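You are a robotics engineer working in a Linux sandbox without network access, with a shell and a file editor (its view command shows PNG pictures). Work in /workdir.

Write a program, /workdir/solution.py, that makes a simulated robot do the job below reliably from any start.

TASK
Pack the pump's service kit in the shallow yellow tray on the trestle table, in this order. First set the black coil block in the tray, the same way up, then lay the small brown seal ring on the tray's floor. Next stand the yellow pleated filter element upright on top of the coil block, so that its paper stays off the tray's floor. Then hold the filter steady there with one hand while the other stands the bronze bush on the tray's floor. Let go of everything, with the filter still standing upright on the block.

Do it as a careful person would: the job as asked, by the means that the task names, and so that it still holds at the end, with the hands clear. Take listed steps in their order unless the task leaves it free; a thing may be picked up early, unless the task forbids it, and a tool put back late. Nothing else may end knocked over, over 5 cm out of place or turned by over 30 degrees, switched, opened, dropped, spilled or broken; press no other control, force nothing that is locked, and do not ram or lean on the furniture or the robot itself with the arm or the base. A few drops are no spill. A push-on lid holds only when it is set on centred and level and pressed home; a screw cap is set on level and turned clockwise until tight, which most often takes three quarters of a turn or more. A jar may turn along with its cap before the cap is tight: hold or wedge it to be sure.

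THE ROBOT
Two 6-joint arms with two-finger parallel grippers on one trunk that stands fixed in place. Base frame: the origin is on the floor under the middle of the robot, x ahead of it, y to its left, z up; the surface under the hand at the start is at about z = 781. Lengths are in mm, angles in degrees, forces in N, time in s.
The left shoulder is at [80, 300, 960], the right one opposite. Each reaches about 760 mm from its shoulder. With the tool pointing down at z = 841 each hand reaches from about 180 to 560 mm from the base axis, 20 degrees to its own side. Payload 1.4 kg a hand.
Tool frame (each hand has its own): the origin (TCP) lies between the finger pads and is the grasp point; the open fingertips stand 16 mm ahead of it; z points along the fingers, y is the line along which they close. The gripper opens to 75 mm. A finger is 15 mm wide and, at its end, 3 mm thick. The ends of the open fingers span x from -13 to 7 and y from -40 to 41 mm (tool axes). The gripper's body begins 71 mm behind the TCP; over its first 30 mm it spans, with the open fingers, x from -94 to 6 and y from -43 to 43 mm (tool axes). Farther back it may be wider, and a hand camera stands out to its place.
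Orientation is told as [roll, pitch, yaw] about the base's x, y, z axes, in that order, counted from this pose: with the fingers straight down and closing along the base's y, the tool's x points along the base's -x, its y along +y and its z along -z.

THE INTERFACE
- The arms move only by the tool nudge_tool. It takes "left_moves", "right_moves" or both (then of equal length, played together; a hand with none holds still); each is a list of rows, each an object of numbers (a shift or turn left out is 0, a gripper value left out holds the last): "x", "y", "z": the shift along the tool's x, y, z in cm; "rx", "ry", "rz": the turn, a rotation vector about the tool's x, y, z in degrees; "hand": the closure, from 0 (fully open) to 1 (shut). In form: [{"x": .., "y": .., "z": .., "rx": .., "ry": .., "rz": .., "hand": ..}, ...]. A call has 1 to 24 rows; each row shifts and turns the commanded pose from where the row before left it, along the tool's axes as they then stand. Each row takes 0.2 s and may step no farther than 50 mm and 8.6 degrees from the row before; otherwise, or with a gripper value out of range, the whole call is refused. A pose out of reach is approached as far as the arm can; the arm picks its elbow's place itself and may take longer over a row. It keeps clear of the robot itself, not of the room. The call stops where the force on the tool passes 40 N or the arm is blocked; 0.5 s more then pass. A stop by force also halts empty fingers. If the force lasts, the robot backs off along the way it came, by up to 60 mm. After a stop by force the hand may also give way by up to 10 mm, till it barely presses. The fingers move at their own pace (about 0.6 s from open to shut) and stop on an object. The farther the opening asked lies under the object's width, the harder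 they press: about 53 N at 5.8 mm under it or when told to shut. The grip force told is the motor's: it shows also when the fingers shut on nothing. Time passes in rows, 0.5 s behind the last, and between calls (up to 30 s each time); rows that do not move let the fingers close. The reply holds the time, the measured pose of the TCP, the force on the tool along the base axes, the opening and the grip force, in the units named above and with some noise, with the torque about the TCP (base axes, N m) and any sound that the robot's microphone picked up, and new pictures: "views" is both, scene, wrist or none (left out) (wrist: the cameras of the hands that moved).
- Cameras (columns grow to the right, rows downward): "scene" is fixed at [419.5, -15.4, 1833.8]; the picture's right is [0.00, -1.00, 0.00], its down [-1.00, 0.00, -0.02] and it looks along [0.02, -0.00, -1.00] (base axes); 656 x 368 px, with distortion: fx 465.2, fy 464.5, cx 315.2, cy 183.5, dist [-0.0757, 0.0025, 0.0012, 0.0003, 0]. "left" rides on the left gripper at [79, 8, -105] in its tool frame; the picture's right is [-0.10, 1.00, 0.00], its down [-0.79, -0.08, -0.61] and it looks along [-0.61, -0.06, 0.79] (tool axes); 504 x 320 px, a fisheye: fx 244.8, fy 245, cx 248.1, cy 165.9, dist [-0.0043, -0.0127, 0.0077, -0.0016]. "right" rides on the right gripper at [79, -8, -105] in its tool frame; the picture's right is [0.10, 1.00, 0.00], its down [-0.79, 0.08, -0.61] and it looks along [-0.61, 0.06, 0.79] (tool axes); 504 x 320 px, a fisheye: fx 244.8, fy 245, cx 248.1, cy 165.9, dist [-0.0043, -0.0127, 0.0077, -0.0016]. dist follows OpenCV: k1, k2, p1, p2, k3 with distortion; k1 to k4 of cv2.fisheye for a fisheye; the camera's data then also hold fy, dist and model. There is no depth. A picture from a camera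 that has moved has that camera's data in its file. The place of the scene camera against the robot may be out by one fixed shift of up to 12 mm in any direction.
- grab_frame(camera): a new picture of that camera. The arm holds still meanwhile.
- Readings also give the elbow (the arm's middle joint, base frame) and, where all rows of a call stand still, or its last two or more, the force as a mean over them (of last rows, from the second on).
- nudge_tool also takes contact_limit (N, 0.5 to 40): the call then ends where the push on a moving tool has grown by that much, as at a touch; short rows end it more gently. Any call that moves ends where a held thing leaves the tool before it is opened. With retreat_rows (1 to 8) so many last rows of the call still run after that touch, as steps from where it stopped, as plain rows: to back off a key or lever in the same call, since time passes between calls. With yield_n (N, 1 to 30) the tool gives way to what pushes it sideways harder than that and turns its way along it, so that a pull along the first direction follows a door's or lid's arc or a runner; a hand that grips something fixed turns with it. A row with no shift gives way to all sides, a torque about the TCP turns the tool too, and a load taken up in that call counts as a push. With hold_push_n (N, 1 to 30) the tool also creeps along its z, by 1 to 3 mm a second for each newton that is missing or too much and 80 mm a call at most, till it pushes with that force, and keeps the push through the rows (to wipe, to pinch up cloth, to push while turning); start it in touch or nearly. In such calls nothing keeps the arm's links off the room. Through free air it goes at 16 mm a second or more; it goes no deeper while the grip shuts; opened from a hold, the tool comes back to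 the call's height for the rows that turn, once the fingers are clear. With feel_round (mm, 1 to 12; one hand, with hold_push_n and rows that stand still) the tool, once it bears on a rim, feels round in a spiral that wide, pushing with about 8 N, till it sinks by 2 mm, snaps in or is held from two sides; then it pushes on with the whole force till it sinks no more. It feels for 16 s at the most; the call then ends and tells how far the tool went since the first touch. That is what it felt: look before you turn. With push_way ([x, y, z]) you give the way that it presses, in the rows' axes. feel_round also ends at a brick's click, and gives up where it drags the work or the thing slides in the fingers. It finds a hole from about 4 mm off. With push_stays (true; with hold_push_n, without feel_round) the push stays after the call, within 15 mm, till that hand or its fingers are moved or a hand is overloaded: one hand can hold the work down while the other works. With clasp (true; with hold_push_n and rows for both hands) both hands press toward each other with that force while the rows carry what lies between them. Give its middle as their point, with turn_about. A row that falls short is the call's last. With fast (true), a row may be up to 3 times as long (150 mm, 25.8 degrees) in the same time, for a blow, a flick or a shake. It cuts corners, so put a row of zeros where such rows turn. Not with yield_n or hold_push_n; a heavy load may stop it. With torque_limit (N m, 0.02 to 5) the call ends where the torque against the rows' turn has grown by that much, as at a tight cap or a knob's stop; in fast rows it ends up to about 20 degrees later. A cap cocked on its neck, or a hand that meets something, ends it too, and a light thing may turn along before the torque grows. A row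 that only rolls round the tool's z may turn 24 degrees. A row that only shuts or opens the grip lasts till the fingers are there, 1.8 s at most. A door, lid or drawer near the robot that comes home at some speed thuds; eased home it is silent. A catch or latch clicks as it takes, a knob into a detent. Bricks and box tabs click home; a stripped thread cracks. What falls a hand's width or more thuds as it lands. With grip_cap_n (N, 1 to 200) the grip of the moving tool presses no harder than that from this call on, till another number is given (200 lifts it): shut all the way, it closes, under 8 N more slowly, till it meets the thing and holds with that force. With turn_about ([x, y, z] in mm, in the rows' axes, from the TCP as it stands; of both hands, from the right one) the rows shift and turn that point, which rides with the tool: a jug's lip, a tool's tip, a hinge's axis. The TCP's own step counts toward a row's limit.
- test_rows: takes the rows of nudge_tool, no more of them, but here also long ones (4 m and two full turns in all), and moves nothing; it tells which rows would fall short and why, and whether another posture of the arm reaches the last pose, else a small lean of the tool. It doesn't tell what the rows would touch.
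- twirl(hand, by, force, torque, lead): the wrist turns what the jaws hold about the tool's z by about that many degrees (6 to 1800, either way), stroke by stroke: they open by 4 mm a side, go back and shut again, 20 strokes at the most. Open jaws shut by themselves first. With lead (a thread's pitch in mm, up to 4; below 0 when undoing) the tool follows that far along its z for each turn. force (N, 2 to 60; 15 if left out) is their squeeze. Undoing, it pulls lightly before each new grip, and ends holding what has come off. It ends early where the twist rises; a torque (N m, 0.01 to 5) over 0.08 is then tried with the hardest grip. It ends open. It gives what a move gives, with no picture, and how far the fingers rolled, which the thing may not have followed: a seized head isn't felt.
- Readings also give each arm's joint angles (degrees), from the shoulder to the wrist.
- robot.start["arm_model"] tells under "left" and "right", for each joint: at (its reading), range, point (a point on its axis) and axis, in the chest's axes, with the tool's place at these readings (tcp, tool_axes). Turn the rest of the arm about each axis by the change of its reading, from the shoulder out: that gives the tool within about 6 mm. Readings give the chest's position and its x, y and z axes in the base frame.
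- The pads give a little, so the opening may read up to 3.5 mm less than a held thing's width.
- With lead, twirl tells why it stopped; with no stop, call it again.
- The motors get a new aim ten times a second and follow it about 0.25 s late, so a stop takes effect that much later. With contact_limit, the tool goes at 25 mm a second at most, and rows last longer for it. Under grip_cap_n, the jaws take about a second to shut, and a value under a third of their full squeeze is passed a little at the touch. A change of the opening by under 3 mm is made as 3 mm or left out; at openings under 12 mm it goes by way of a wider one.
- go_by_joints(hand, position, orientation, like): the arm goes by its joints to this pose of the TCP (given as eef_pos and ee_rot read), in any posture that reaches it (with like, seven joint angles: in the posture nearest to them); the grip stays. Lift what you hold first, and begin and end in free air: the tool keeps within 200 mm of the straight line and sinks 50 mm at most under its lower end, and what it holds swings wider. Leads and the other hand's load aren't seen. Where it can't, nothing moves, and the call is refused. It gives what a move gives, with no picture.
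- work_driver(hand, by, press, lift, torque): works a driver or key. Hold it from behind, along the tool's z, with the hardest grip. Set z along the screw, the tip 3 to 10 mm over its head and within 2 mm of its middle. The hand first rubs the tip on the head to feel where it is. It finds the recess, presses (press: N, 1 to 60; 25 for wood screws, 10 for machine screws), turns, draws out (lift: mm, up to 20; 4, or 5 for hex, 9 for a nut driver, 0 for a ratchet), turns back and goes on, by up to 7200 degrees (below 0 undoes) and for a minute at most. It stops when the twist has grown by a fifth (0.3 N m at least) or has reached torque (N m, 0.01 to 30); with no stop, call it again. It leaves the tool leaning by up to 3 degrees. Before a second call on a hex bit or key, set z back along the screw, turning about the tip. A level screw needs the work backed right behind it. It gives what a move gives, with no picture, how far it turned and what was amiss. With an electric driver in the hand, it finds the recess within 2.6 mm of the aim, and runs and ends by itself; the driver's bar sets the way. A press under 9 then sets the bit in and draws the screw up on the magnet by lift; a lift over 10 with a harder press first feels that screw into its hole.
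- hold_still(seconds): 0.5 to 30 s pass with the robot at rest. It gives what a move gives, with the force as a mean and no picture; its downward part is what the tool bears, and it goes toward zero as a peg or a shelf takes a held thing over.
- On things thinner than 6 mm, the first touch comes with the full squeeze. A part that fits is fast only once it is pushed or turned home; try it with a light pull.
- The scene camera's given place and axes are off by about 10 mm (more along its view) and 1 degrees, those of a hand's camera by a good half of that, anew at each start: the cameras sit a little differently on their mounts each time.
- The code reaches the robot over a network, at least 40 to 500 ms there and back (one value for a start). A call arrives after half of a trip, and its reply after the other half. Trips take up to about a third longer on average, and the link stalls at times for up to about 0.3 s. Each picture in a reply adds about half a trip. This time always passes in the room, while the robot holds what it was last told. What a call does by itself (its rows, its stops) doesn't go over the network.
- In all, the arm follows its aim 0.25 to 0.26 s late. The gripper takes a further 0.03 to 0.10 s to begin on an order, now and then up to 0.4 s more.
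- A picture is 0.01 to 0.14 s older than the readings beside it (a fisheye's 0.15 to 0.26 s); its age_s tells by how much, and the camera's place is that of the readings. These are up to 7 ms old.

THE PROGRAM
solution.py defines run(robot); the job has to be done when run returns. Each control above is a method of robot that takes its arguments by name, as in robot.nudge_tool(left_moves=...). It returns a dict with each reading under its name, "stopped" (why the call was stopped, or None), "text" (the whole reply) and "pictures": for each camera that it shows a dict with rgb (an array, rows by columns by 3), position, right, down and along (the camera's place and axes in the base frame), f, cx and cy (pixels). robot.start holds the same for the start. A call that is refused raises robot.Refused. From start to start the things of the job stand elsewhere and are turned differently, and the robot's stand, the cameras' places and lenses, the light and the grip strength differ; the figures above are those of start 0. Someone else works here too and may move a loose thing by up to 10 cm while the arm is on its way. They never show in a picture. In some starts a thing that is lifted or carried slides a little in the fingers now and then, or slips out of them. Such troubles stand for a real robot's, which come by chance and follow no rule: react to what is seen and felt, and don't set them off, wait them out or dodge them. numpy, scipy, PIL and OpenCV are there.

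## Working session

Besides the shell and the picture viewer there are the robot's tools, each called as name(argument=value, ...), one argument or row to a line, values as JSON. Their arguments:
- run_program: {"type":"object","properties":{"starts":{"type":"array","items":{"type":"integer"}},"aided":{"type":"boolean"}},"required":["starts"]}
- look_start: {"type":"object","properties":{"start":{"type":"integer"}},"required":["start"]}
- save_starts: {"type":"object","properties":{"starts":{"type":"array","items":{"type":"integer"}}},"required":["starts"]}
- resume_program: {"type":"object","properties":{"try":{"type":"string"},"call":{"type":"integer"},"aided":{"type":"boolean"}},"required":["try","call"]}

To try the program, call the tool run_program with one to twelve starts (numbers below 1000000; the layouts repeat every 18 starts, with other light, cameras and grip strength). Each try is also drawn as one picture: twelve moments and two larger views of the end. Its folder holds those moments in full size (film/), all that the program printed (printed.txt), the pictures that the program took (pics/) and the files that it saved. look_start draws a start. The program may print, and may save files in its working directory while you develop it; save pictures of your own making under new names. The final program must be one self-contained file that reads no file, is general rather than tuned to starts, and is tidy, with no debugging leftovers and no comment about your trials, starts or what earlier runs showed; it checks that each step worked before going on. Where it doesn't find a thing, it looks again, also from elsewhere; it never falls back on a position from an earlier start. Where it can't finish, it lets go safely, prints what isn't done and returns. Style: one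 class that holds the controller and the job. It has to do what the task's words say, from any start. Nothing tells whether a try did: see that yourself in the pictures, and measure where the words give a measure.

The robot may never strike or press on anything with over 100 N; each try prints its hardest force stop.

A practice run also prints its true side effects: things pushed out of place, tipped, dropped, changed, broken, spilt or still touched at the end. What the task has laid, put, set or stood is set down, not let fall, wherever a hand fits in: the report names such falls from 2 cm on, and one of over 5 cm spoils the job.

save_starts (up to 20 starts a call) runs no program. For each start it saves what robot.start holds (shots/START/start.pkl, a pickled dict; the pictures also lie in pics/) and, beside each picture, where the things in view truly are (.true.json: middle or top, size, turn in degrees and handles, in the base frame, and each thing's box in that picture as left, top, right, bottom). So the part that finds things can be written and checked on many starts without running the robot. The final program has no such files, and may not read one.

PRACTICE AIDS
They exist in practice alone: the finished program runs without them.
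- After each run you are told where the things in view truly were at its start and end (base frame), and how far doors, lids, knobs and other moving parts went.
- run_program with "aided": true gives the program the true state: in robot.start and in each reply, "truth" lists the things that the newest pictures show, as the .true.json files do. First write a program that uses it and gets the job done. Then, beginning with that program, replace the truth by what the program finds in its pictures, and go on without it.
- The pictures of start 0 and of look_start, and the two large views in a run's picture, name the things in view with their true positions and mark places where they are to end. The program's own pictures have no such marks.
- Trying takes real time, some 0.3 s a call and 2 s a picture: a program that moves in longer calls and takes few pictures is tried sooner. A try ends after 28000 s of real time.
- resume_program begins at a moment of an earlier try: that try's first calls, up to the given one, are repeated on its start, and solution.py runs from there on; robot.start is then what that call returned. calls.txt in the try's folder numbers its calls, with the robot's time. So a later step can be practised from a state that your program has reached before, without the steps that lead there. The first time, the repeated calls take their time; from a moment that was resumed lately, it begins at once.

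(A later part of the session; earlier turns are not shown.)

```bash
cd /workdir/runs/005_start7; ls | head -30; cut -c1-230 out.txt | head -230
```

```text
calls.txt
film
film.png
log.pkl
out.txt
pics
printed.txt
solution.py
v005_scene.jpg
v008_left.jpg
v011_left.jpg
v013_left.jpg
v018_right.jpg
v021_right.jpg
v023_right.jpg
v027_scene.jpg
v028_scene.jpg
v032_right.jpg
v035_right.jpg
v040_right.jpg
v044_scene.jpg
v045_right.jpg
v058_right.jpg
v061_scene.jpg
v066_left.jpg
v071_left.jpg
v081_left.jpg
v085_scene.jpg
v086_left.jpg
v102_left.jpg
    #1 t2 l 7 rows [394.8 299.4 974. ] F [-1.  -0.7 -2.3] op 75.0 0.1   TEXT ["left joints allow a turn about the tool's z of: [120.0, -120.0]"]
    #2 t6 l 12 rows [332.4 410.1 981.3] F [5.  0.8 2.1] op 75.0 0.0   TEXT ["left joints allow a turn about the tool's z of: [70.0, -170.0]"]
    #3 t8 r 7 rows [ 396.  -298.2  974.3] F [-1.5  0.1 -2.2] op 75.0 0.1   TEXT ["right joints allow a turn about the tool's z of: [120.0, -120.0]"]
    #4 t11 r 12 rows [ 330.4 -409.5  981.5] F [ 4.8 -0.7  2.1] op 75.0 0.0   TEXT ["right joints allow a turn about the tool's z of: [170.0, -70.0]"]
    #5 look scene want ['tray', 'coil', 'seal', 'filt', 'bush']: tray 0.85, filt 0.84, coil 0.52, seal 0.73, bush 0.61  (4.3s)
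        tray [ 519.  -172.6  781. ] NEW err[ 19.  -12.6   0.9] yaw-0.6
        filter element [521.5 -11.3 781. ] NEW err[ 26.5 -11.3   0.3]
        coil block [387.7  73.3 781. ] NEW err[20.7 -8.7  0.5] yaw-0.2
        seal ring [517.4 226.  781. ] NEW err[28.4 -2.  -0. ]
        bush [711.7  37.3 781. ] NEW err[ 34.7 -11.7   0.3]
    #6 t18 l 3 rows [330.2 409.1 985.2] F [ 0.8 -0.  -1.3] op 75.0 0.0   TEXT ["left joints allow a turn about the tool's z of: [70.0, -170.0]"]
    #7 t21 l 15 rows [397.3 145.2 995.6] F [-6.2  2.8 -3.4] op 75.0 0.0   TEXT ["left joints allow a turn about the tool's z of: [120.0, -120.0]"]
    #8 look left want []: fing 0.84, tray 0.87, seal 0.79, coil 0.75, filt 0.74, bush 0.61  (1.9s)
    #9 t27 l 12 rows [414.   27.4 997. ] F [-5.7  5.  -3. ] op 75.0 0.2   TEXT ["left joints allow a turn about the tool's z of: [160.0, -80.0]"]
    #10 t29 l 3 rows [416.7  24.8 981.2] F [-1.1  2.  -0.9] op 75.0 0.1   TEXT ["left joints allow a turn about the tool's z of: [160.0, -80.0]"]
    #11 look left want []: fing 0.86, tray 0.90, coil 0.81, filt 0.82, seal 0.69, bush 0.61  (0.8s)
    #12 t34 l 16 rows [491.9 195.8 984.6] F [-4.7 -0.1 -1.8] op 75.0 0.1   TEXT ["left joints allow a turn about the tool's z of: [90.0, -150.0]"]
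    #13 look left want []: fing 0.85, tray 0.82, seal 0.75, coil 0.68, filt 0.68, bush 0.61  (1.3s)
    #14 t40 l 15 rows [329.9 405.5 976.5] F [2.5 1.  1. ] op 75.0 0.1   TEXT ["left joints allow a turn about the tool's z of: [70.0, -170.0]"]
    #15 t42 l 3 rows [323.6 405.1 969. ] F [4.  1.2 1.5] op 75.0 0.0   TEXT ["left joints allow a turn about the tool's z of: [70.0, -170.0]"]
    #16 t43 r 3 rows [ 329.3 -409.5  985.5] F [-1.8  0.9 -2.8] op 75.0 0.0   TEXT ["right joints allow a turn about the tool's z of: [170.0, -70.0]"]
    #17 t48 r 19 rows [349.5 -68.4 995.4] F [-5.4 -5.  -3.5] op 75.0 0.1   TEXT ["right joints allow a turn about the tool's z of: [120.0, -120.0]"]
    #18 look right want []: fing 0.76, tray 0.87, filt 0.84, coil 0.53, seal 0.49, bush 0.31  (1.6s)
    #19 t53 r 10 rows [456.2 -91.9 998.1] F [-6.9 -2.1 -2.8] op 75.0 0.0   TEXT ["right joints allow a turn about the tool's z of: [160.0, -80.0]"]
    #20 t54 r 3 rows [458.6 -92.3 986.5] F [3.  1.9 2.7] op 75.0 0.1   TEXT ["right joints allow a turn about the tool's z of: [160.0, -80.0]"]
    #21 look right want []: fing 0.78, tray 0.90, filt 0.80, bush 0.63, coil 0.63, seal 0.57  (1.2s)
    #22 t61 r 18 rows [340.6  50.8 986.8] F [-4.3 -7.  -3.3] op 75.0 0.1   TEXT ["right joints allow a turn about the tool's z of: [80.0, -160.0]"]
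    #23 look right want []: fing 0.78, tray 0.87, filt 0.82, coil 0.77, seal 0.60, bush 0.42  (1.3s)
    #24 t68 r 24 rows [ 331.  -401.1  983.2] F [ 2.4  0.2 -0.4] op 75.0 0.0   TEXT ["right joints allow a turn about the tool's z of: [170.0, -70.0]"]
    #25 t69 r 1 rows [ 331.  -401.1  983.2] F [2.4 0.  0.1] op 75.0 0.1   TEXT ["right joints allow a turn about the tool's z of: [170.0, -70.0]"]
    #26 t71 r 3 rows [ 327.9 -404.4  973.4] F [ 3.7 -1.   1.9] op 75.0 0.1   TEXT ["right joints allow a turn about the tool's z of: [170.0, -70.0]"]
    #27 look scene want ['tray', 'coil', 'seal', 'filt', 'bush']: tray 0.86, filt 0.84, seal 0.73, bush 0.61, coil 0.55  (2.6s)
        tray [ 503.2 -165.5  780.9]  err[ 3.2 -5.5  0.8] yaw-0.4
        filter element [501.5  -4.4 781.3]  err[ 6.5 -4.4  0.6]
        coil block [372.   79.7 781.1]  err[ 5.  -2.3  0.6] yaw-0.2
        seal ring [495.9 227.1 780.8]  err[ 6.9 -0.9 -0.2]
        bush [687.4  44.4 780.9]  err[10.4 -4.6  0.2]
    #28 look scene want ['tray', 'coil', 'seal', 'filt', 'bush']: filt 0.85, tray 0.88, seal 0.73, bush 0.62, coil 0.55  (2.1s)
        tray [ 502.7 -163.2  781. ] NEW err[ 2.7 -3.2  0.9] yaw0.2
        filter element [501.7  -4.6 781.3]  err[ 6.7 -4.6  0.6]
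        coil block [372.1  79.6 781.1]  err[ 5.1 -2.4  0.6] yaw-0.2
        seal ring [496.2 227.  780.8]  err[ 7.2 -1.  -0.2]
        bush [687.5  44.2 780.9]  err[10.5 -4.8  0.2]
PLAN coil block right  (6.3s)
GRASP right coil block
    #29 t89 r 24 rows [354.6  58.3 977.3] F [-7.4 -9.8 -5.6] op 75.0 0.1   TEXT ["right joints allow a turn about the tool's z of: [80.0, -160.0]"]
    #30 t90 r 3 rows [340.6  77.8 977.3] F [-5.1 -8.1 -4.4] op 75.0 0.0   TEXT ["right joints allow a turn about the tool's z of: [80.0, -160.0]"]
    #31 t92 r 6 rows [342.6  79.1 892.1] F [1.6 2.6 1.6] op 75.0 0.1   TEXT ["right joints allow a turn about the tool's z of: [80.0, -160.0]"]
    #32 look right want ['coil']: fing 0.79, tray 0.83, coil 0.77, filt 0.62, seal 0.53  (1.7s)
        coil block [372.   79.6 781.1]  err[ 5.  -2.4  0.6] yaw-0.3
    #33 t97 r 5 rows [355.7  82.4 864.3] F [-0.7  0.3  2. ] op 75.0 0.1   TEXT ["right joints allow a turn about the tool's z of: [80.0, -160.0]"]
    #34 t98 r 3 rows [354.3  81.3 858.3] F [-2.2 -2.6  1.3] op 75.0 0.0   TEXT ["right joints allow a turn about the tool's z of: [80.0, -160.0]"]
    #35 look right want ['coil']: tray 0.80, coil 0.74, filt 0.59, seal 0.52  (1.3s)
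        coil block [371.9  79.5 781.2]  err[ 4.9 -2.5  0.7] yaw-0.4
    #36 t102 r 7 rows [364.7  83.8 828.3] F [-2.4 -2.4  1.5] op 75.0 0.1   TEXT ["right joints allow a turn about the tool's z of: [80.0, -160.0]"]
    #37 t104 r 3 rows [365.7  84.1 827.3] F [-1.5 -1.5  1.9] op 75.0 0.1   TEXT ["right joints allow a turn about the tool's z of: [80.0, -160.0]"]
    #38 t106 r 4 rows [366.2  84.2 827.3] F [-0.1  0.9  2.1] op 60.0 54.6 {'grip_cap_n': 200}  TEXT ["right joints allow a turn about the tool's z of: [80.0, -160.0]"]
  gripped at [491.6  50.6 824.2 -36.1  20. ] TCP in part [ 0.5 -0.  43. ]
    #39 t108 r 6 rows [364.9  81.9 829.4] F [-5.2 -6.7 -7.4] op 60.0 55.4   TEXT ["right joints allow a turn about the tool's z of: [80.0, -160.0]"]
      in hand: change [-0.2  0.3  0.3] [ 0.2 -0.2 -0.2] err[ 4.3 -3.8 -0.7] yaw-0.6 TILT 1 tilt 1.1
    #40 look right want []: tray 0.83, filt 0.61  (0.9s)
SET DOWN right
      TRUTH moved coil block [365.0, 80.0, 814.0] -> [364.0, 80.0, 940.0] tilt 5
    #41 t113 r 9 rows [365.5  81.2 956.3] F [ -6.2  -7.7 -13.6] op 60.0 55.0   TEXT ["right joints allow a turn about the tool's z of: [80.0, 0.0]"]
      TRUTH moved coil block [364.0, 80.0, 940.0] -> [529.0, -211.0, 937.0] tilt 5
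    #42 t118 r 18 rows [ 531.8 -210.1  952. ] F [14.7  2.6 -7.6] op 60.0 55.7   TEXT ["right joints allow a turn about the tool's z of: [100.0, -130.0]"]
      TRUTH moved coil block [529.0, -211.0, 937.0] -> [556.0, -200.0, 856.0] tilt 1
    #43 t120 r 8 rows [ 558.2 -199.   870.7] F [ 0.9 -0.3 -8.7] op 60.0 54.7   TEXT ["right joints allow a turn about the tool's z of: [100.0, -130.0]"]
    #44 look scene want []: tray 0.89, filt 0.81, seal 0.72, bush 0.62  (0.9s)
      in hand: change [0.1 0.1 0.2] [ 0.  -0.2  0.1] err[ 3.6 -4.   1.1] yaw-0.4 TILT 1 tilt 0.7
    #45 look right want []: tray 0.85, bush 0.56  (0.8s)
      TRUTH moved coil block [556.0, -200.0, 856.0] -> [560.0, -199.0, 832.0] tilt 2
    #46 t126 r 4 rows [ 561.8 -198.3  853. ] F [ 1.4 -0.  -8.7] op 60.0 55.3   TEXT ["right joints allow a turn about the tool's z of: [100.0, -130.0]"]
    #47 t127 r 3 rows [ 561.5 -199.   850.2] F [ -3.4  -0.8 -10.1] op 60.0 54.8   TEXT ["right joints allow a turn about the tool's z of: [100.0, -130.0]"]
      TRUTH moved coil block [559.0, -200.0, 830.0] -> [558.0, -200.0, 819.0] tilt 2
    #48 t129 r 4 rows [ 560.7 -199.8  840. ] F [ 2.6 -0.1 -7.1] op 60.0 54.9   TEXT ["right joints allow a turn about the tool's z of: [100.0, -130.0]"]
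    #49 t130 r 3 rows [ 560.8 -200.   839.8] F [-2.2 -0.7 -7.6] op 60.0 54.6   TEXT ["right joints allow a turn about the tool's z of: [100.0, -130.0]"]
    #50 t132 r 3 rows [ 560.7 -199.5  839.7] F [ 5.1  0.8 -4.5] op 60.0 54.5   TEXT ["right joints allow a turn about the tool's z of: [100.0, -130.0]"]
    #51 t133 r 3 rows [ 560.3 -200.1  840.1] F [ 6.2  1.3 -4.3] op 60.0 55.1   TEXT ["right joints allow a turn about the tool's z of: [100.0, -130.0]"]
    #52 t135 r 3 rows [ 560.3 -199.9  839.9] F [-0.9 -0.3 -5.4] op 60.0 55.2   TEXT ["right joints allow a turn about the tool's z of: [100.0, -130.0]"]
    #53 t137 r 6 rows [ 560.2 -200.   839. ] F [-1.1 -0.2 -1.4] op 60.0 55.5   TEXT ["right joints allow a turn about the tool's z of: [100.0, -130.0]"]
    #54 t138 r 3 rows [ 560.3 -199.8  838.7] F [ 0.8  0.  -1. ] op 60.0 55.0   TEXT ["right joints allow a turn about the tool's z of: [100.0, -130.0]"]
    #55 t140 r 3 rows [ 561.  -199.7  837.4] F [-0.8 -0.2 -0.7] op 60.0 54.7   TEXT ["right joints allow a turn about the tool's z of: [100.0, -130.0]"]
  down at [512.8  10.7 834.4 -11.   20.1] part [ 563.5 -205.   791.9] in tray [-61.6  40.1  10.9]
LET GO right
    #56 t142 r 3 rows [ 580.1 -195.5  842.8] F [ 3.2  0.6 -0.9] op 75.0 0.0   TEXT ["right joints allow a turn about the tool's z of: [100.0, -130.0]"]
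    #57 t144 r 8 rows [ 554.8 -197.1  904.6] F [ 2.1  0.3 -1.6] op 75.0 0.0   TEXT ["right joints allow a turn about the tool's z of: [100.0, -130.0]"]
    #58 look right want ['coil']: tray 0.87, coil 0.79, filt 0.69, bush 0.64  (1.4s)
        coil block [ 563.6 -204.7  785.1]  err[ 5.6 -4.7  0.6] yaw-0.5
    #59 t148 r 6 rows [ 554.4 -195.9  989.3] F [-8.  -1.6 -2.7] op 75.0 0.0   TEXT ["right joints allow a turn about the tool's z of: [100.0, -130.0]"]
    #60 t153 r 17 rows [ 329.1 -401.1  969.7] F [ 5.3 -0.8  1.9] op 75.0 0.0   TEXT ["right joints allow a turn about the tool's z of: [170.0, -70.0]"]
    #61 look scene want ['tray', 'coil', 'seal', 'filt', 'bush']: tray 0.86, filt 0.85, coil 0.73, seal 0.73, bush 0.62  (2.9s)
        tray [ 502.8 -163.6  781. ]  err[ 2.8 -3.6  0.9] yaw-0.5
        filter element [501.3  -3.5 781.3]  err[ 6.3 -3.5  0.6]
        coil block [ 563.8 -205.1  785.2]  err[ 5.8 -5.1  0.7] yaw-0.4
        seal ring [495.8 227.9 780.7]  err[ 6.8 -0.1 -0.3]
        bush [686.   45.3 780.8]  err[ 9.  -3.7  0.1]
PLAN seal ring left  (2.2s)
GRASP left seal ring
    #62 t160 l 3 rows [322.1 405.5 969.2] F [-0.2  0.2 -0.2] op 67.0 0.0   TEXT ["left joints allow a turn about the tool's z of: [70.0, -170.0]"]
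    #63 t164 l 14 rows [443.7 233.5 973.3] F [2.5 0.1 0.4] op 67.0 0.1   TEXT ["left joints allow a turn about the tool's z of: [120.0, -110.0]"]
    #64 t166 l 8 rows [446.  232.4 857.4] F [0.2 0.4 2.2] op 67.0 0.1   TEXT ["left joints allow a turn about the tool's z of: [120.0, -110.0]"]
    #65 t168 l 3 rows [442.3 232.8 850. ] F [-2.5  0.8  0.9] op 67.0 0.0   TEXT ["left joints allow a turn about the tool's z of: [130.0, -110.0]"]
    #66 look left want ['seal']: fing 0.80, seal 0.75, tray 0.69, filt 0.58, coil 0.54  (1.4s)
        seal ring [496.2 228.2 780.9]  err[ 7.2  0.2 -0.1]
    #67 t171 l 3 rows [439.5 233.3 849.3] F [ 3.9 -0.5 -1.5] op 67.0 0.1   TEXT ["left joints allow a turn about the tool's z of: [120.0, -110.0]"]
    #68 t173 l 3 rows [441.3 233.4 856.4] F [ 2.8 -0.2 -1.3] op 67.0 0.0   TEXT ["left joints allow a turn about the tool's z of: [120.0, -110.0]"]
    #69 t175 l 5 rows [459.2 230.2 831. ] F [-4.6  0.7  1.1] op 67.0 0.0   TEXT ["left joints allow a turn about the tool's z of: [120.0, -110.0]"]
    #70 t176 l 3 rows [461.9 230.1 827.3] F [-4.2  0.1  0.5] op 67.0 0.0   TEXT ["left joints allow a turn about the tool's z of: [120.0, -110.0]"]
    #71 look left want ['seal']: seal 0.73, filt 0.60, coil 0.54  (1.8s)
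        seal ring [496.5 228.5 780.8]  err[ 7.5  0.5 -0.2]
    #72 t180 l 3 rows [465.6 230.1 829.7] F [-4.5  0.2  0.4] op 67.0 0.1   TEXT ["left joints allow a turn about the tool's z of: [120.0, -110.0]"]
    #73 t182 l 3 rows [464.2 230.7 829. ] F [-3.7  0.5  0.6] op 67.0 0.1   TEXT ["left joints allow a turn about the tool's z of: [120.0, -110.0]"]
    #74 t184 l 7 rows [482.  227.9 803.1] F [-5.7  0.7  3.4] op 67.0 0.2   TEXT ["left joints allow a turn about the tool's z of: [120.0, -110.0]"]
    #75 t185 l 3 rows [482.1 227.9 802.8] F [-6.6  0.7  6.5] op 67.0 0.0   TEXT ["left joints allow a turn about the tool's z of: [120.0, -110.0]"]
    #76 t187 l 3 rows [482.5 227.8 802.8] F [-7.7  0.9  8.8] op 67.0 0.1   TEXT ["left joints allow a turn about the tool's z of: [120.0, -110.0]"]
    #77 t188 l 3 rows [482.5 227.9 802.4] F [-10.7   0.8  10.9] op 67.0 0.1   TEXT ["left joints allow a turn about the tool's z of: [120.0, -110.0]"]
    #78 t190 l 3 rows [482.9 227.  802.3] F [-11.6   2.5  11.8] op 67.0 0.0   TEXT ["left joints allow a turn about the tool's z of: [120.0, -110.0]"]
      TRUTH moved seal ring [489.0, 228.0, 786.0] -> [496.0, 225.0, 786.0] tilt 0
    #79 t193 l 4 rows [494.8 226.  802.7] F [-8.   1.2  8.8] op 41.8 7.2 {'grip_cap_n': 10}  TEXT ["left joints allow a turn about the tool's z of: [120.0, -110.0]"]
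  gripped at [446.1  -9.3 798.9  -0.6  40.2] TCP in part [ 3.8 -0.  18.1]
      TRUTH moved seal ring [496.0, 225.0, 786.0] -> [490.0, 226.0, 793.0] tilt 2
    #80 t195 l 6 rows [489.3 226.3 810.7] F [ 1.  -0.2 -3.1] op 39.5 8.7   TEXT ["left joints allow a turn about the tool's z of: [120.0, -110.0]"]
      in hand: change [ 1.4 -0.1  1.4] [0.  2.4 0. ] err[2.  2.8 2.6] TILT 2 tilt 4.2
    #81 look left want []: filt 0.63, bush 0.52  (0.7s)
SET DOWN left
      TRUTH moved seal ring [490.0, 226.0, 793.0] -> [489.0, 226.0, 930.0] tilt 2
    #82 t200 l 9 rows [489.9 226.  948. ] F [-0.4  0.1 -3.1] op 39.5 8.3   TEXT ["left joints allow a turn about the tool's z of: [120.0, -110.0]"]
      TRUTH moved seal ring [489.0, 226.0, 930.0] -> [449.0, -183.0, 936.0] tilt 24
    #83 t205 l 22 rows [ 442.9 -188.5  957. ] F [-5.7 10.6 -2.7] op 39.5 8.1   TEXT ["left joints allow a turn about the tool's z of: [10.0, -70.0]"]
      TRUTH moved seal ring [449.0, -183.0, 936.0] -> [441.0, -179.0, 807.0] tilt 13
    #84 t208 l 8 rows [ 438.5 -185.4  828. ] F [-4.   6.6  0. ] op 39.5 8.2   TEXT ["left joints allow a turn about the tool's z of: [20.0, -70.0]"]
    #85 look scene want []: tray 0.82, filt 0.80, coil 0.73, bush 0.62  (1.0s)
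      in hand: change [ 0. -0.  0.] [0. 0. 0.] err[ 1.5 -0.7  9.5] TILT 13 tilt 0.9
    #86 look left want []: tray 0.80, filt 0.70, coil 0.56  (0.9s)
      TRUTH moved seal ring [441.0, -179.0, 807.0] -> [439.0, -182.0, 801.0] tilt 13
    #87 t212 l 3 rows [ 437.3 -188.1  822.2] F [ 2.5 -4.   0.3] op 39.5 8.6   TEXT ["left joints allow a turn about the tool's z of: [30.0, -70.0]"]
      TRUTH moved seal ring [439.0, -182.0, 801.0] -> [439.0, -181.0, 795.0] tilt 11
    #88 t214 l 3 rows [ 436.5 -187.3  816.4] F [  5.3 -10.2  -1. ] op 39.5 8.6   TEXT ["left joints allow a turn about the tool's z of: [30.0, -70.0]"]
    #89 t215 l 3 rows [ 436.8 -186.3  821.5] F [ 4.8 -8.9 -1.9] op 39.5 8.3   TEXT ["left joints allow a turn about the tool's z of: [30.0, -70.0]"]
    #90 t217 l 3 rows [ 435.7 -184.6  821.6] F [-0.8  1.1 -2.9] op 39.5 7.9   TEXT ["left joints allow a turn about the tool's z of: [30.0, -70.0]"]
      TRUTH moved seal ring [438.0, -178.0, 800.0] -> [440.0, -183.0, 807.0] tilt 11
    #91 t218 l 3 rows [ 438.2 -189.2  829.4] F [ 4.9 -7.4 -1.5] op 39.5 7.9   TEXT ["left joints allow a turn about the tool's z of: [30.0, -70.0]"]
    #92 t220 l 4 rows [ 439.  -190.4  823.4] F [ 2.7 -4.9  0.7] op 39.5 8.4   TEXT ["left joints allow a turn about the tool's z of: [30.0, -70.0]"]
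      TRUTH moved seal ring [442.0, -184.0, 802.0] -> [442.0, -181.0, 796.0] tilt 11
    #93 t222 l 3 rows [ 438.3 -187.8  817.5] F [ 0.5 -1.2  0.7] op 39.5 7.6   TEXT ["left joints allow a turn about the tool's z of: [40.0, -70.0]"]
    #94 t223 l 3 rows [ 437.9 -186.5  815. ] F [-6.4 10.8  0.8] op 39.5 8.5   TEXT ["left joints allow a turn about the tool's z of: [30.0, -70.0]"]
    #95 t225 l 3 rows [ 437.1 -187.3  814.8] F [-5.7  9.7  1.9] op 39.5 8.5   TEXT ["left joints allow a turn about the tool's z of: [30.0, -70.0]"]
    #96 t226 l 3 rows [ 437.6 -187.1  814.6] F [-2.4  3.8  2.7] op 39.5 7.8   TEXT ["left joints allow a turn about the tool's z of: [30.0, -70.0]"]
    #97 t228 l 6 rows [ 438.5 -188.3  808.9] F [-1.1  1.5  4.5] op 39.8 8.9   TEXT ["left joints allow a turn about the tool's z of: [40.0, -70.0]"]
    #98 t230 l 4 rows [ 439.2 -188.4  808.6] F [-0.2 -1.   5.3] op 39.8 8.7   TEXT ["left joints allow a turn about the tool's z of: [40.0, -70.0]"]
    #99 t232 l 4 rows [ 439.2 -188.8  808.3] F [ 2.2 -5.1  6. ] op 39.8 8.9   TEXT ["left joints allow a turn about the tool's z of: [40.0, -70.0]"]
  down at [619.3 -51.4 804.7  44.4  43.5] part [ 445.2 -183.7  788. ] in tray [57.7 21.6  7.1]
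LET GO left
    #100 t233 l 3 rows [ 439.9 -186.1  806.4] F [-3.7  6.   4.7] op 66.5 0.0   TEXT ["left joints allow a turn about the tool's z of: [40.0, -70.0]"]
    #101 t236 l 8 rows [ 391.  -178.8  828.1] F [ 4.8 -8.4 -0.7] op 66.8 0.2   TEXT ["left joints allow a turn about the tool's z of: [170.0, -60.0]"]
    #102 look left want ['seal']: filt 0.75, tray 0.71, coil 0.46  (1.4s)
PRINT Trying again: the seal ring is not where it was set down.
    #103 t239 l 3 rows [ 389.1 -176.2  826.9] F [-0.1  1.4 -1.2] op 74.8 0.2   TEXT ["left joints allow a turn about the tool's z of: [170.0, -60.0]"]
    #104 t241 l 5 rows [ 365.6 -178.5  852.5] F [ 4.  -7.9 -0.3] op 74.8 0.1   TEXT ["left joints allow a turn about the tool's z of: [180.0, -60.0]"]
    #105 t244 l 8 rows [ 354.4 -159.9  978.5] F [-1.5  4.7 -3.3] op 74.8 0.1   TEXT ["left joints allow a turn about the tool's z of: [30.0, -60.0]"]
    #106 t249 l 24 rows [392.1 339.5 972.2] F [ 5.2 -0.4  2.4] op 74.8 0.1   TEXT ["left joints allow a turn about the tool's z of: [90.0, -150.0]"]
    #107 t252 l 7 rows [323.5 407.8 971.6] F [3.2 0.3 1.1] op 74.8 0.0   TEXT ["left joints allow a turn about the tool's z of: [70.0, -170.0]"]
    #108 look scene want ['tray', 'coil', 'seal', 'filt', 'bush']: tray 0.86, filt 0.85, coil 0.75, bush 0.62, seal 0.82  (2.9s)
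        tray [ 503.1 -162.7  780.7]  err[ 3.1 -1.7  0.6] yaw-0.4
        filter element [501.3  -2.  781.4]  err[ 6.3 -2.   0.7]
        coil block [ 563.8 -204.4  785.6]  err[ 4.8 -3.4  1.1] yaw-0.4
        bush [685.9  46.2 780.8]  err[ 8.9 -2.8  0. ]
        seal ring [ 447.7 -187.9  785. ] NEW err[ 4.7 -4.9 -0. ]
PLAN seal ring right  (1.6s)
GRASP right seal ring
    #109 t258 r 3 rows [ 327.  -401.7  969.8] F [-0.   0.4 -0.5] op 67.0 0.1   TEXT ["right joints allow a turn about the tool's z of: [170.0, -70.0]"]
    #110 t263 r 20 rows [ 414.7 -178.9  972.8] F [-5.  -2.2 -2.7] op 67.0 0.1   TEXT ["right joints allow a turn about the tool's z of: [80.0, -160.0]"]
    #111 t266 r 7 rows [ 417.9 -177.2  872.4] F [ 0.6 -0.2  2.1] op 67.0 0.1   TEXT ["right joints allow a turn about the tool's z of: [80.0, -160.0]"]
    #112 t267 r 3 rows [ 414.4 -177.9  865.9] F [-0.7 -0.7  1.1] op 67.0 0.0   TEXT ["right joints allow a turn about the tool's z of: [80.0, -160.0]"]
    #113 look right want ['seal']: tray 0.87, seal 0.85, filt 0.79, coil 0.65, bush 0.44  (1.9s)
        seal ring [ 448.1 -185.9  785. ]  err[ 5.1 -2.9  0. ]
    #114 t271 r 3 rows [ 415.  -176.4  865.5] F [-4.6 -2.9 -0.9] op 67.0 0.0   TEXT ["right joints allow a turn about the tool's z of: [80.0, -160.0]"]
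    #115 t273 r 3 rows [ 415.2 -176.1  866.2] F [-3.1 -1.9 -1.5] op 67.0 0.0   TEXT ["right joints allow a turn about the tool's z of: [80.0, -160.0]"]
    #116 t274 r 3 rows [ 418.1 -174.9  868.6] F [-1.4 -1.1 -1.2] op 67.0 0.0   TEXT ["right joints allow a turn about the tool's z of: [80.0, -160.0]"]
    #117 t276 r 5 rows [ 431.7 -174.9  843.2] F [-1.4  0.4  2. ] op 67.0 0.0   TEXT ["right joints allow a turn about the tool's z of: [80.0, -160.0]"]
    #118 t278 r 3 rows [ 428.2 -177.9  835.8] F [-0.1  0.5  1.6] op 67.0 0.0   TEXT ["right joints allow a turn about the tool's z of: [80.0, -160.0]"]
    #119 look right want ['seal']: tray 0.85, seal 0.81, filt 0.75, coil 0.65, bush 0.34  (1.6s)
        seal ring [ 448.  -186.4  785.1]  err[ 5.  -3.4  0.1]
      TRUTH moved seal ring [443.0, -183.0, 790.0] -> [415.0, -119.0, 790.0] tilt 0
    #120 t282 r 7 rows [ 437.9 -182.1  801.9] F [-4.5 -1.1  1.6] op 67.0 0.0   TEXT ["right joints allow a turn about the tool's z of: [80.0, -150.0]"]
    #121 t284 r 3 rows [ 439.2 -181.6  802.2] F [-2.1  0.1  1.4] op 67.0 0.1   TEXT ["right joints allow a turn about the tool's z of: [80.0, -150.0]"]
    #122 t285 r 3 rows [ 440.  -182.   802.8] F [-4.9 -1.1  0.4] op 67.0 0.1   TEXT ["right joints allow a turn about the tool's z of: [80.0, -150.0]"]
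    #123 t286 r 3 rows [ 440.2 -182.3  802.9] F [-1.   0.5  0.1] op 67.0 0.0   TEXT ["right joints allow a turn about the tool's z of: [80.0, -150.0]"]
    #124 t288 r 3 rows [ 440.2 -182.   802.9] F [-2.6 -0.4  0.1] op 67.0 0.1   TEXT ["right joints allow a turn about the tool's z of: [80.0, -150.0]"]
    #125 t294 r 4 rows [ 440.5 -182.1  803.1] F [-2.3 -0.4  0. ] op 0.0 37.9 {'grip_cap_n': 10}  TEXT ["right joints allow a turn about the tool's z of: [80.0, -150.0]"]
PRINT Trying again: the fingers did not close on the seal ring.
    #126 t296 r 3 rows [ 440.8 -181.7  803.1] F [-2.3 -0.4 -0.2] op 75.0 0.0   TEXT ["right joints allow a turn about the tool's z of: [80.0, -150.0]"]
    #127 t298 r 5 rows [ 429.3 -180.   831. ] F [ 1.9 -0.2 -2.3] op 75.0 0.0   TEXT ["right joints allow a turn about the tool's z of: [80.0, -160.0]"]
    #128 t300 r 9 rows [ 429.1 -179.8  971.7] F [-0.6 -0.6 -1.8] op 75.0 0.0   TEXT ["right joints allow a turn about the tool's z of: [80.0, -160.0]"]
    #129 t305 r 20 rows [ 331.4 -403.4  976.3] F [ 2.4 -0.7  0.5] op 75.0 0.0   TEXT ["right joints allow a turn about the tool's z of: [170.0, -70.0]"]
    #130 look scene want ['tray', 'coil', 'seal', 'filt', 'bush']: tray 0.87, filt 0.85, coil 0.75, bush 0.62, seal 0.79  (2.0s)
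        tray [ 503.7 -162.7  780.7]  err[ 3.7 -1.7  0.6] yaw-0.2
        filter element [501.2  -1.8 781.6]  err[ 6.2 -1.8  0.8]
        coil block [ 563.8 -204.6  785.5]  err[ 4.8 -3.6  1. ] yaw-0.2
        bush [685.5  46.7 780.7]  err[ 8.5 -2.3 -0.1]
        seal ring [ 418.5 -122.3  785. ] NEW err[ 3.5 -3.3 -0. ]
PLAN seal ring right  (1.5s)
GRASP right seal ring
    #131 t312 r 3 rows [ 331.1 -403.5  976.3] F [ 3.7 -0.7  1.4] op 66.0 0.0   TEXT ["right joints allow a turn about the tool's z of: [170.0, -70.0]"]
    #132 t316 r 18 rows [ 414.9 -148.3  980. ] F [-7.  -2.2 -3.6] op 66.0 0.0   TEXT ["right joints allow a turn about the tool's z of: [210.0, -30.0]"]
    #133 t318 r 7 rows [ 419.1 -146.2  873.9] F [0.6 0.8 2. ] op 66.0 0.1   TEXT ["right joints allow a turn about the tool's z of: [210.0, -30.0]"]
    #134 t320 r 3 rows [ 418.4 -146.5  870.6] F [-0.3 -0.   1.9] op 66.0 0.0   TEXT ["right joints allow a turn about the tool's z of: [210.0, -30.0]"]
    #135 look right want ['seal']: tray 0.88, coil 0.86, seal 0.80, filt 0.67, bush 0.58  (1.3s)
        seal ring [ 419.6 -121.9  785. ]  err[ 4.6 -2.9  0. ]
    #136 t324 r 5 rows [ 416.5 -134.4  837.7] F [ 0.4 -0.5  2.1] op 66.0 0.0   TEXT ["right joints allow a turn about the tool's z of: [200.0, -40.0]"]
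    #137 look right want ['seal']: tray 0.85, coil 0.83, seal 0.80, bush 0.53  (1.4s)
        seal ring [ 419.9 -121.7  785.1]  err[ 4.9 -2.7  0.1]
    #138 t328 r 7 rows [ 413.9 -123.6  804.6] F [ 0.3 -0.8  1.8] op 66.0 0.0   TEXT ["right joints allow a turn about the tool's z of: [200.0, -40.0]"]
    #139 t329 r 3 rows [ 413.  -122.3  804.7] F [ 0.8 -0.5  1.7] op 66.0 0.1   TEXT ["right joints allow a turn about the tool's z of: [200.0, -40.0]"]
    #140 t333 r 4 rows [ 412.6 -122.9  803.2] F [ 1.  -0.1  1.1] op 40.2 8.9 {'grip_cap_n': 10}  TEXT ["right joints allow a turn about the tool's z of: [200.0, -40.0]"]
PRINT Trying again: the fingers did not close on the seal ring.
    #141 t335 r 3 rows [ 412.5 -122.8  803.3] F [ 0.9 -0.1  0.8] op 75.0 0.2   TEXT ["right joints allow a turn about the tool's z of: [200.0, -40.0]"]
    #142 t336 r 5 rows [ 409.2 -135.1  826.5] F [-0.5  0.7 -2.1] op 75.0 0.0   TEXT ["right joints allow a turn about the tool's z of: [200.0, -40.0]"]
    #143 t339 r 9 rows [ 410.  -135.7  976.1] F [-2.1 -0.3 -3. ] op 75.0 0.0   TEXT ["right joints allow a turn about the tool's z of: [200.0, -40.0]"]
    #144 t344 r 18 rows [ 332.2 -404.   974.6] F [ 4.7 -1.7  2. ] op 75.0 0.1   TEXT ["right joints allow a turn about the tool's z of: [170.0, -70.0]"]
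    #145 look scene want ['tray', 'coil', 'seal', 'filt', 'bush']: tray 0.88, filt 0.85, seal 0.81, coil 0.75, bush 0.62  (1.7s)
        tray [ 504.3 -162.7  780.7]  err[ 4.3 -1.7  0.6] yaw-0.1
        filter element [501.6  -2.  781.5]  err[ 6.6 -2.   0.8]
        coil block [ 563.7 -204.4  785.5]  err[ 4.7 -3.4  1. ] yaw-0.2
        bush [685.4  46.6 780.7]  err[ 8.4 -2.4 -0. ]
        seal ring [ 419.5 -121.7  785.1]  err[ 5.5 -2.7  0.1]
PLAN seal ring right  (1.8s)
GRASP right seal ring
    #146 t350 r 3 rows [ 331.9 -404.3  974.5] F [2.1 0.1 0.4] op 66.0 0.1   TEXT ["right joints allow a turn about the tool's z of: [170.0, -70.0]"]
```

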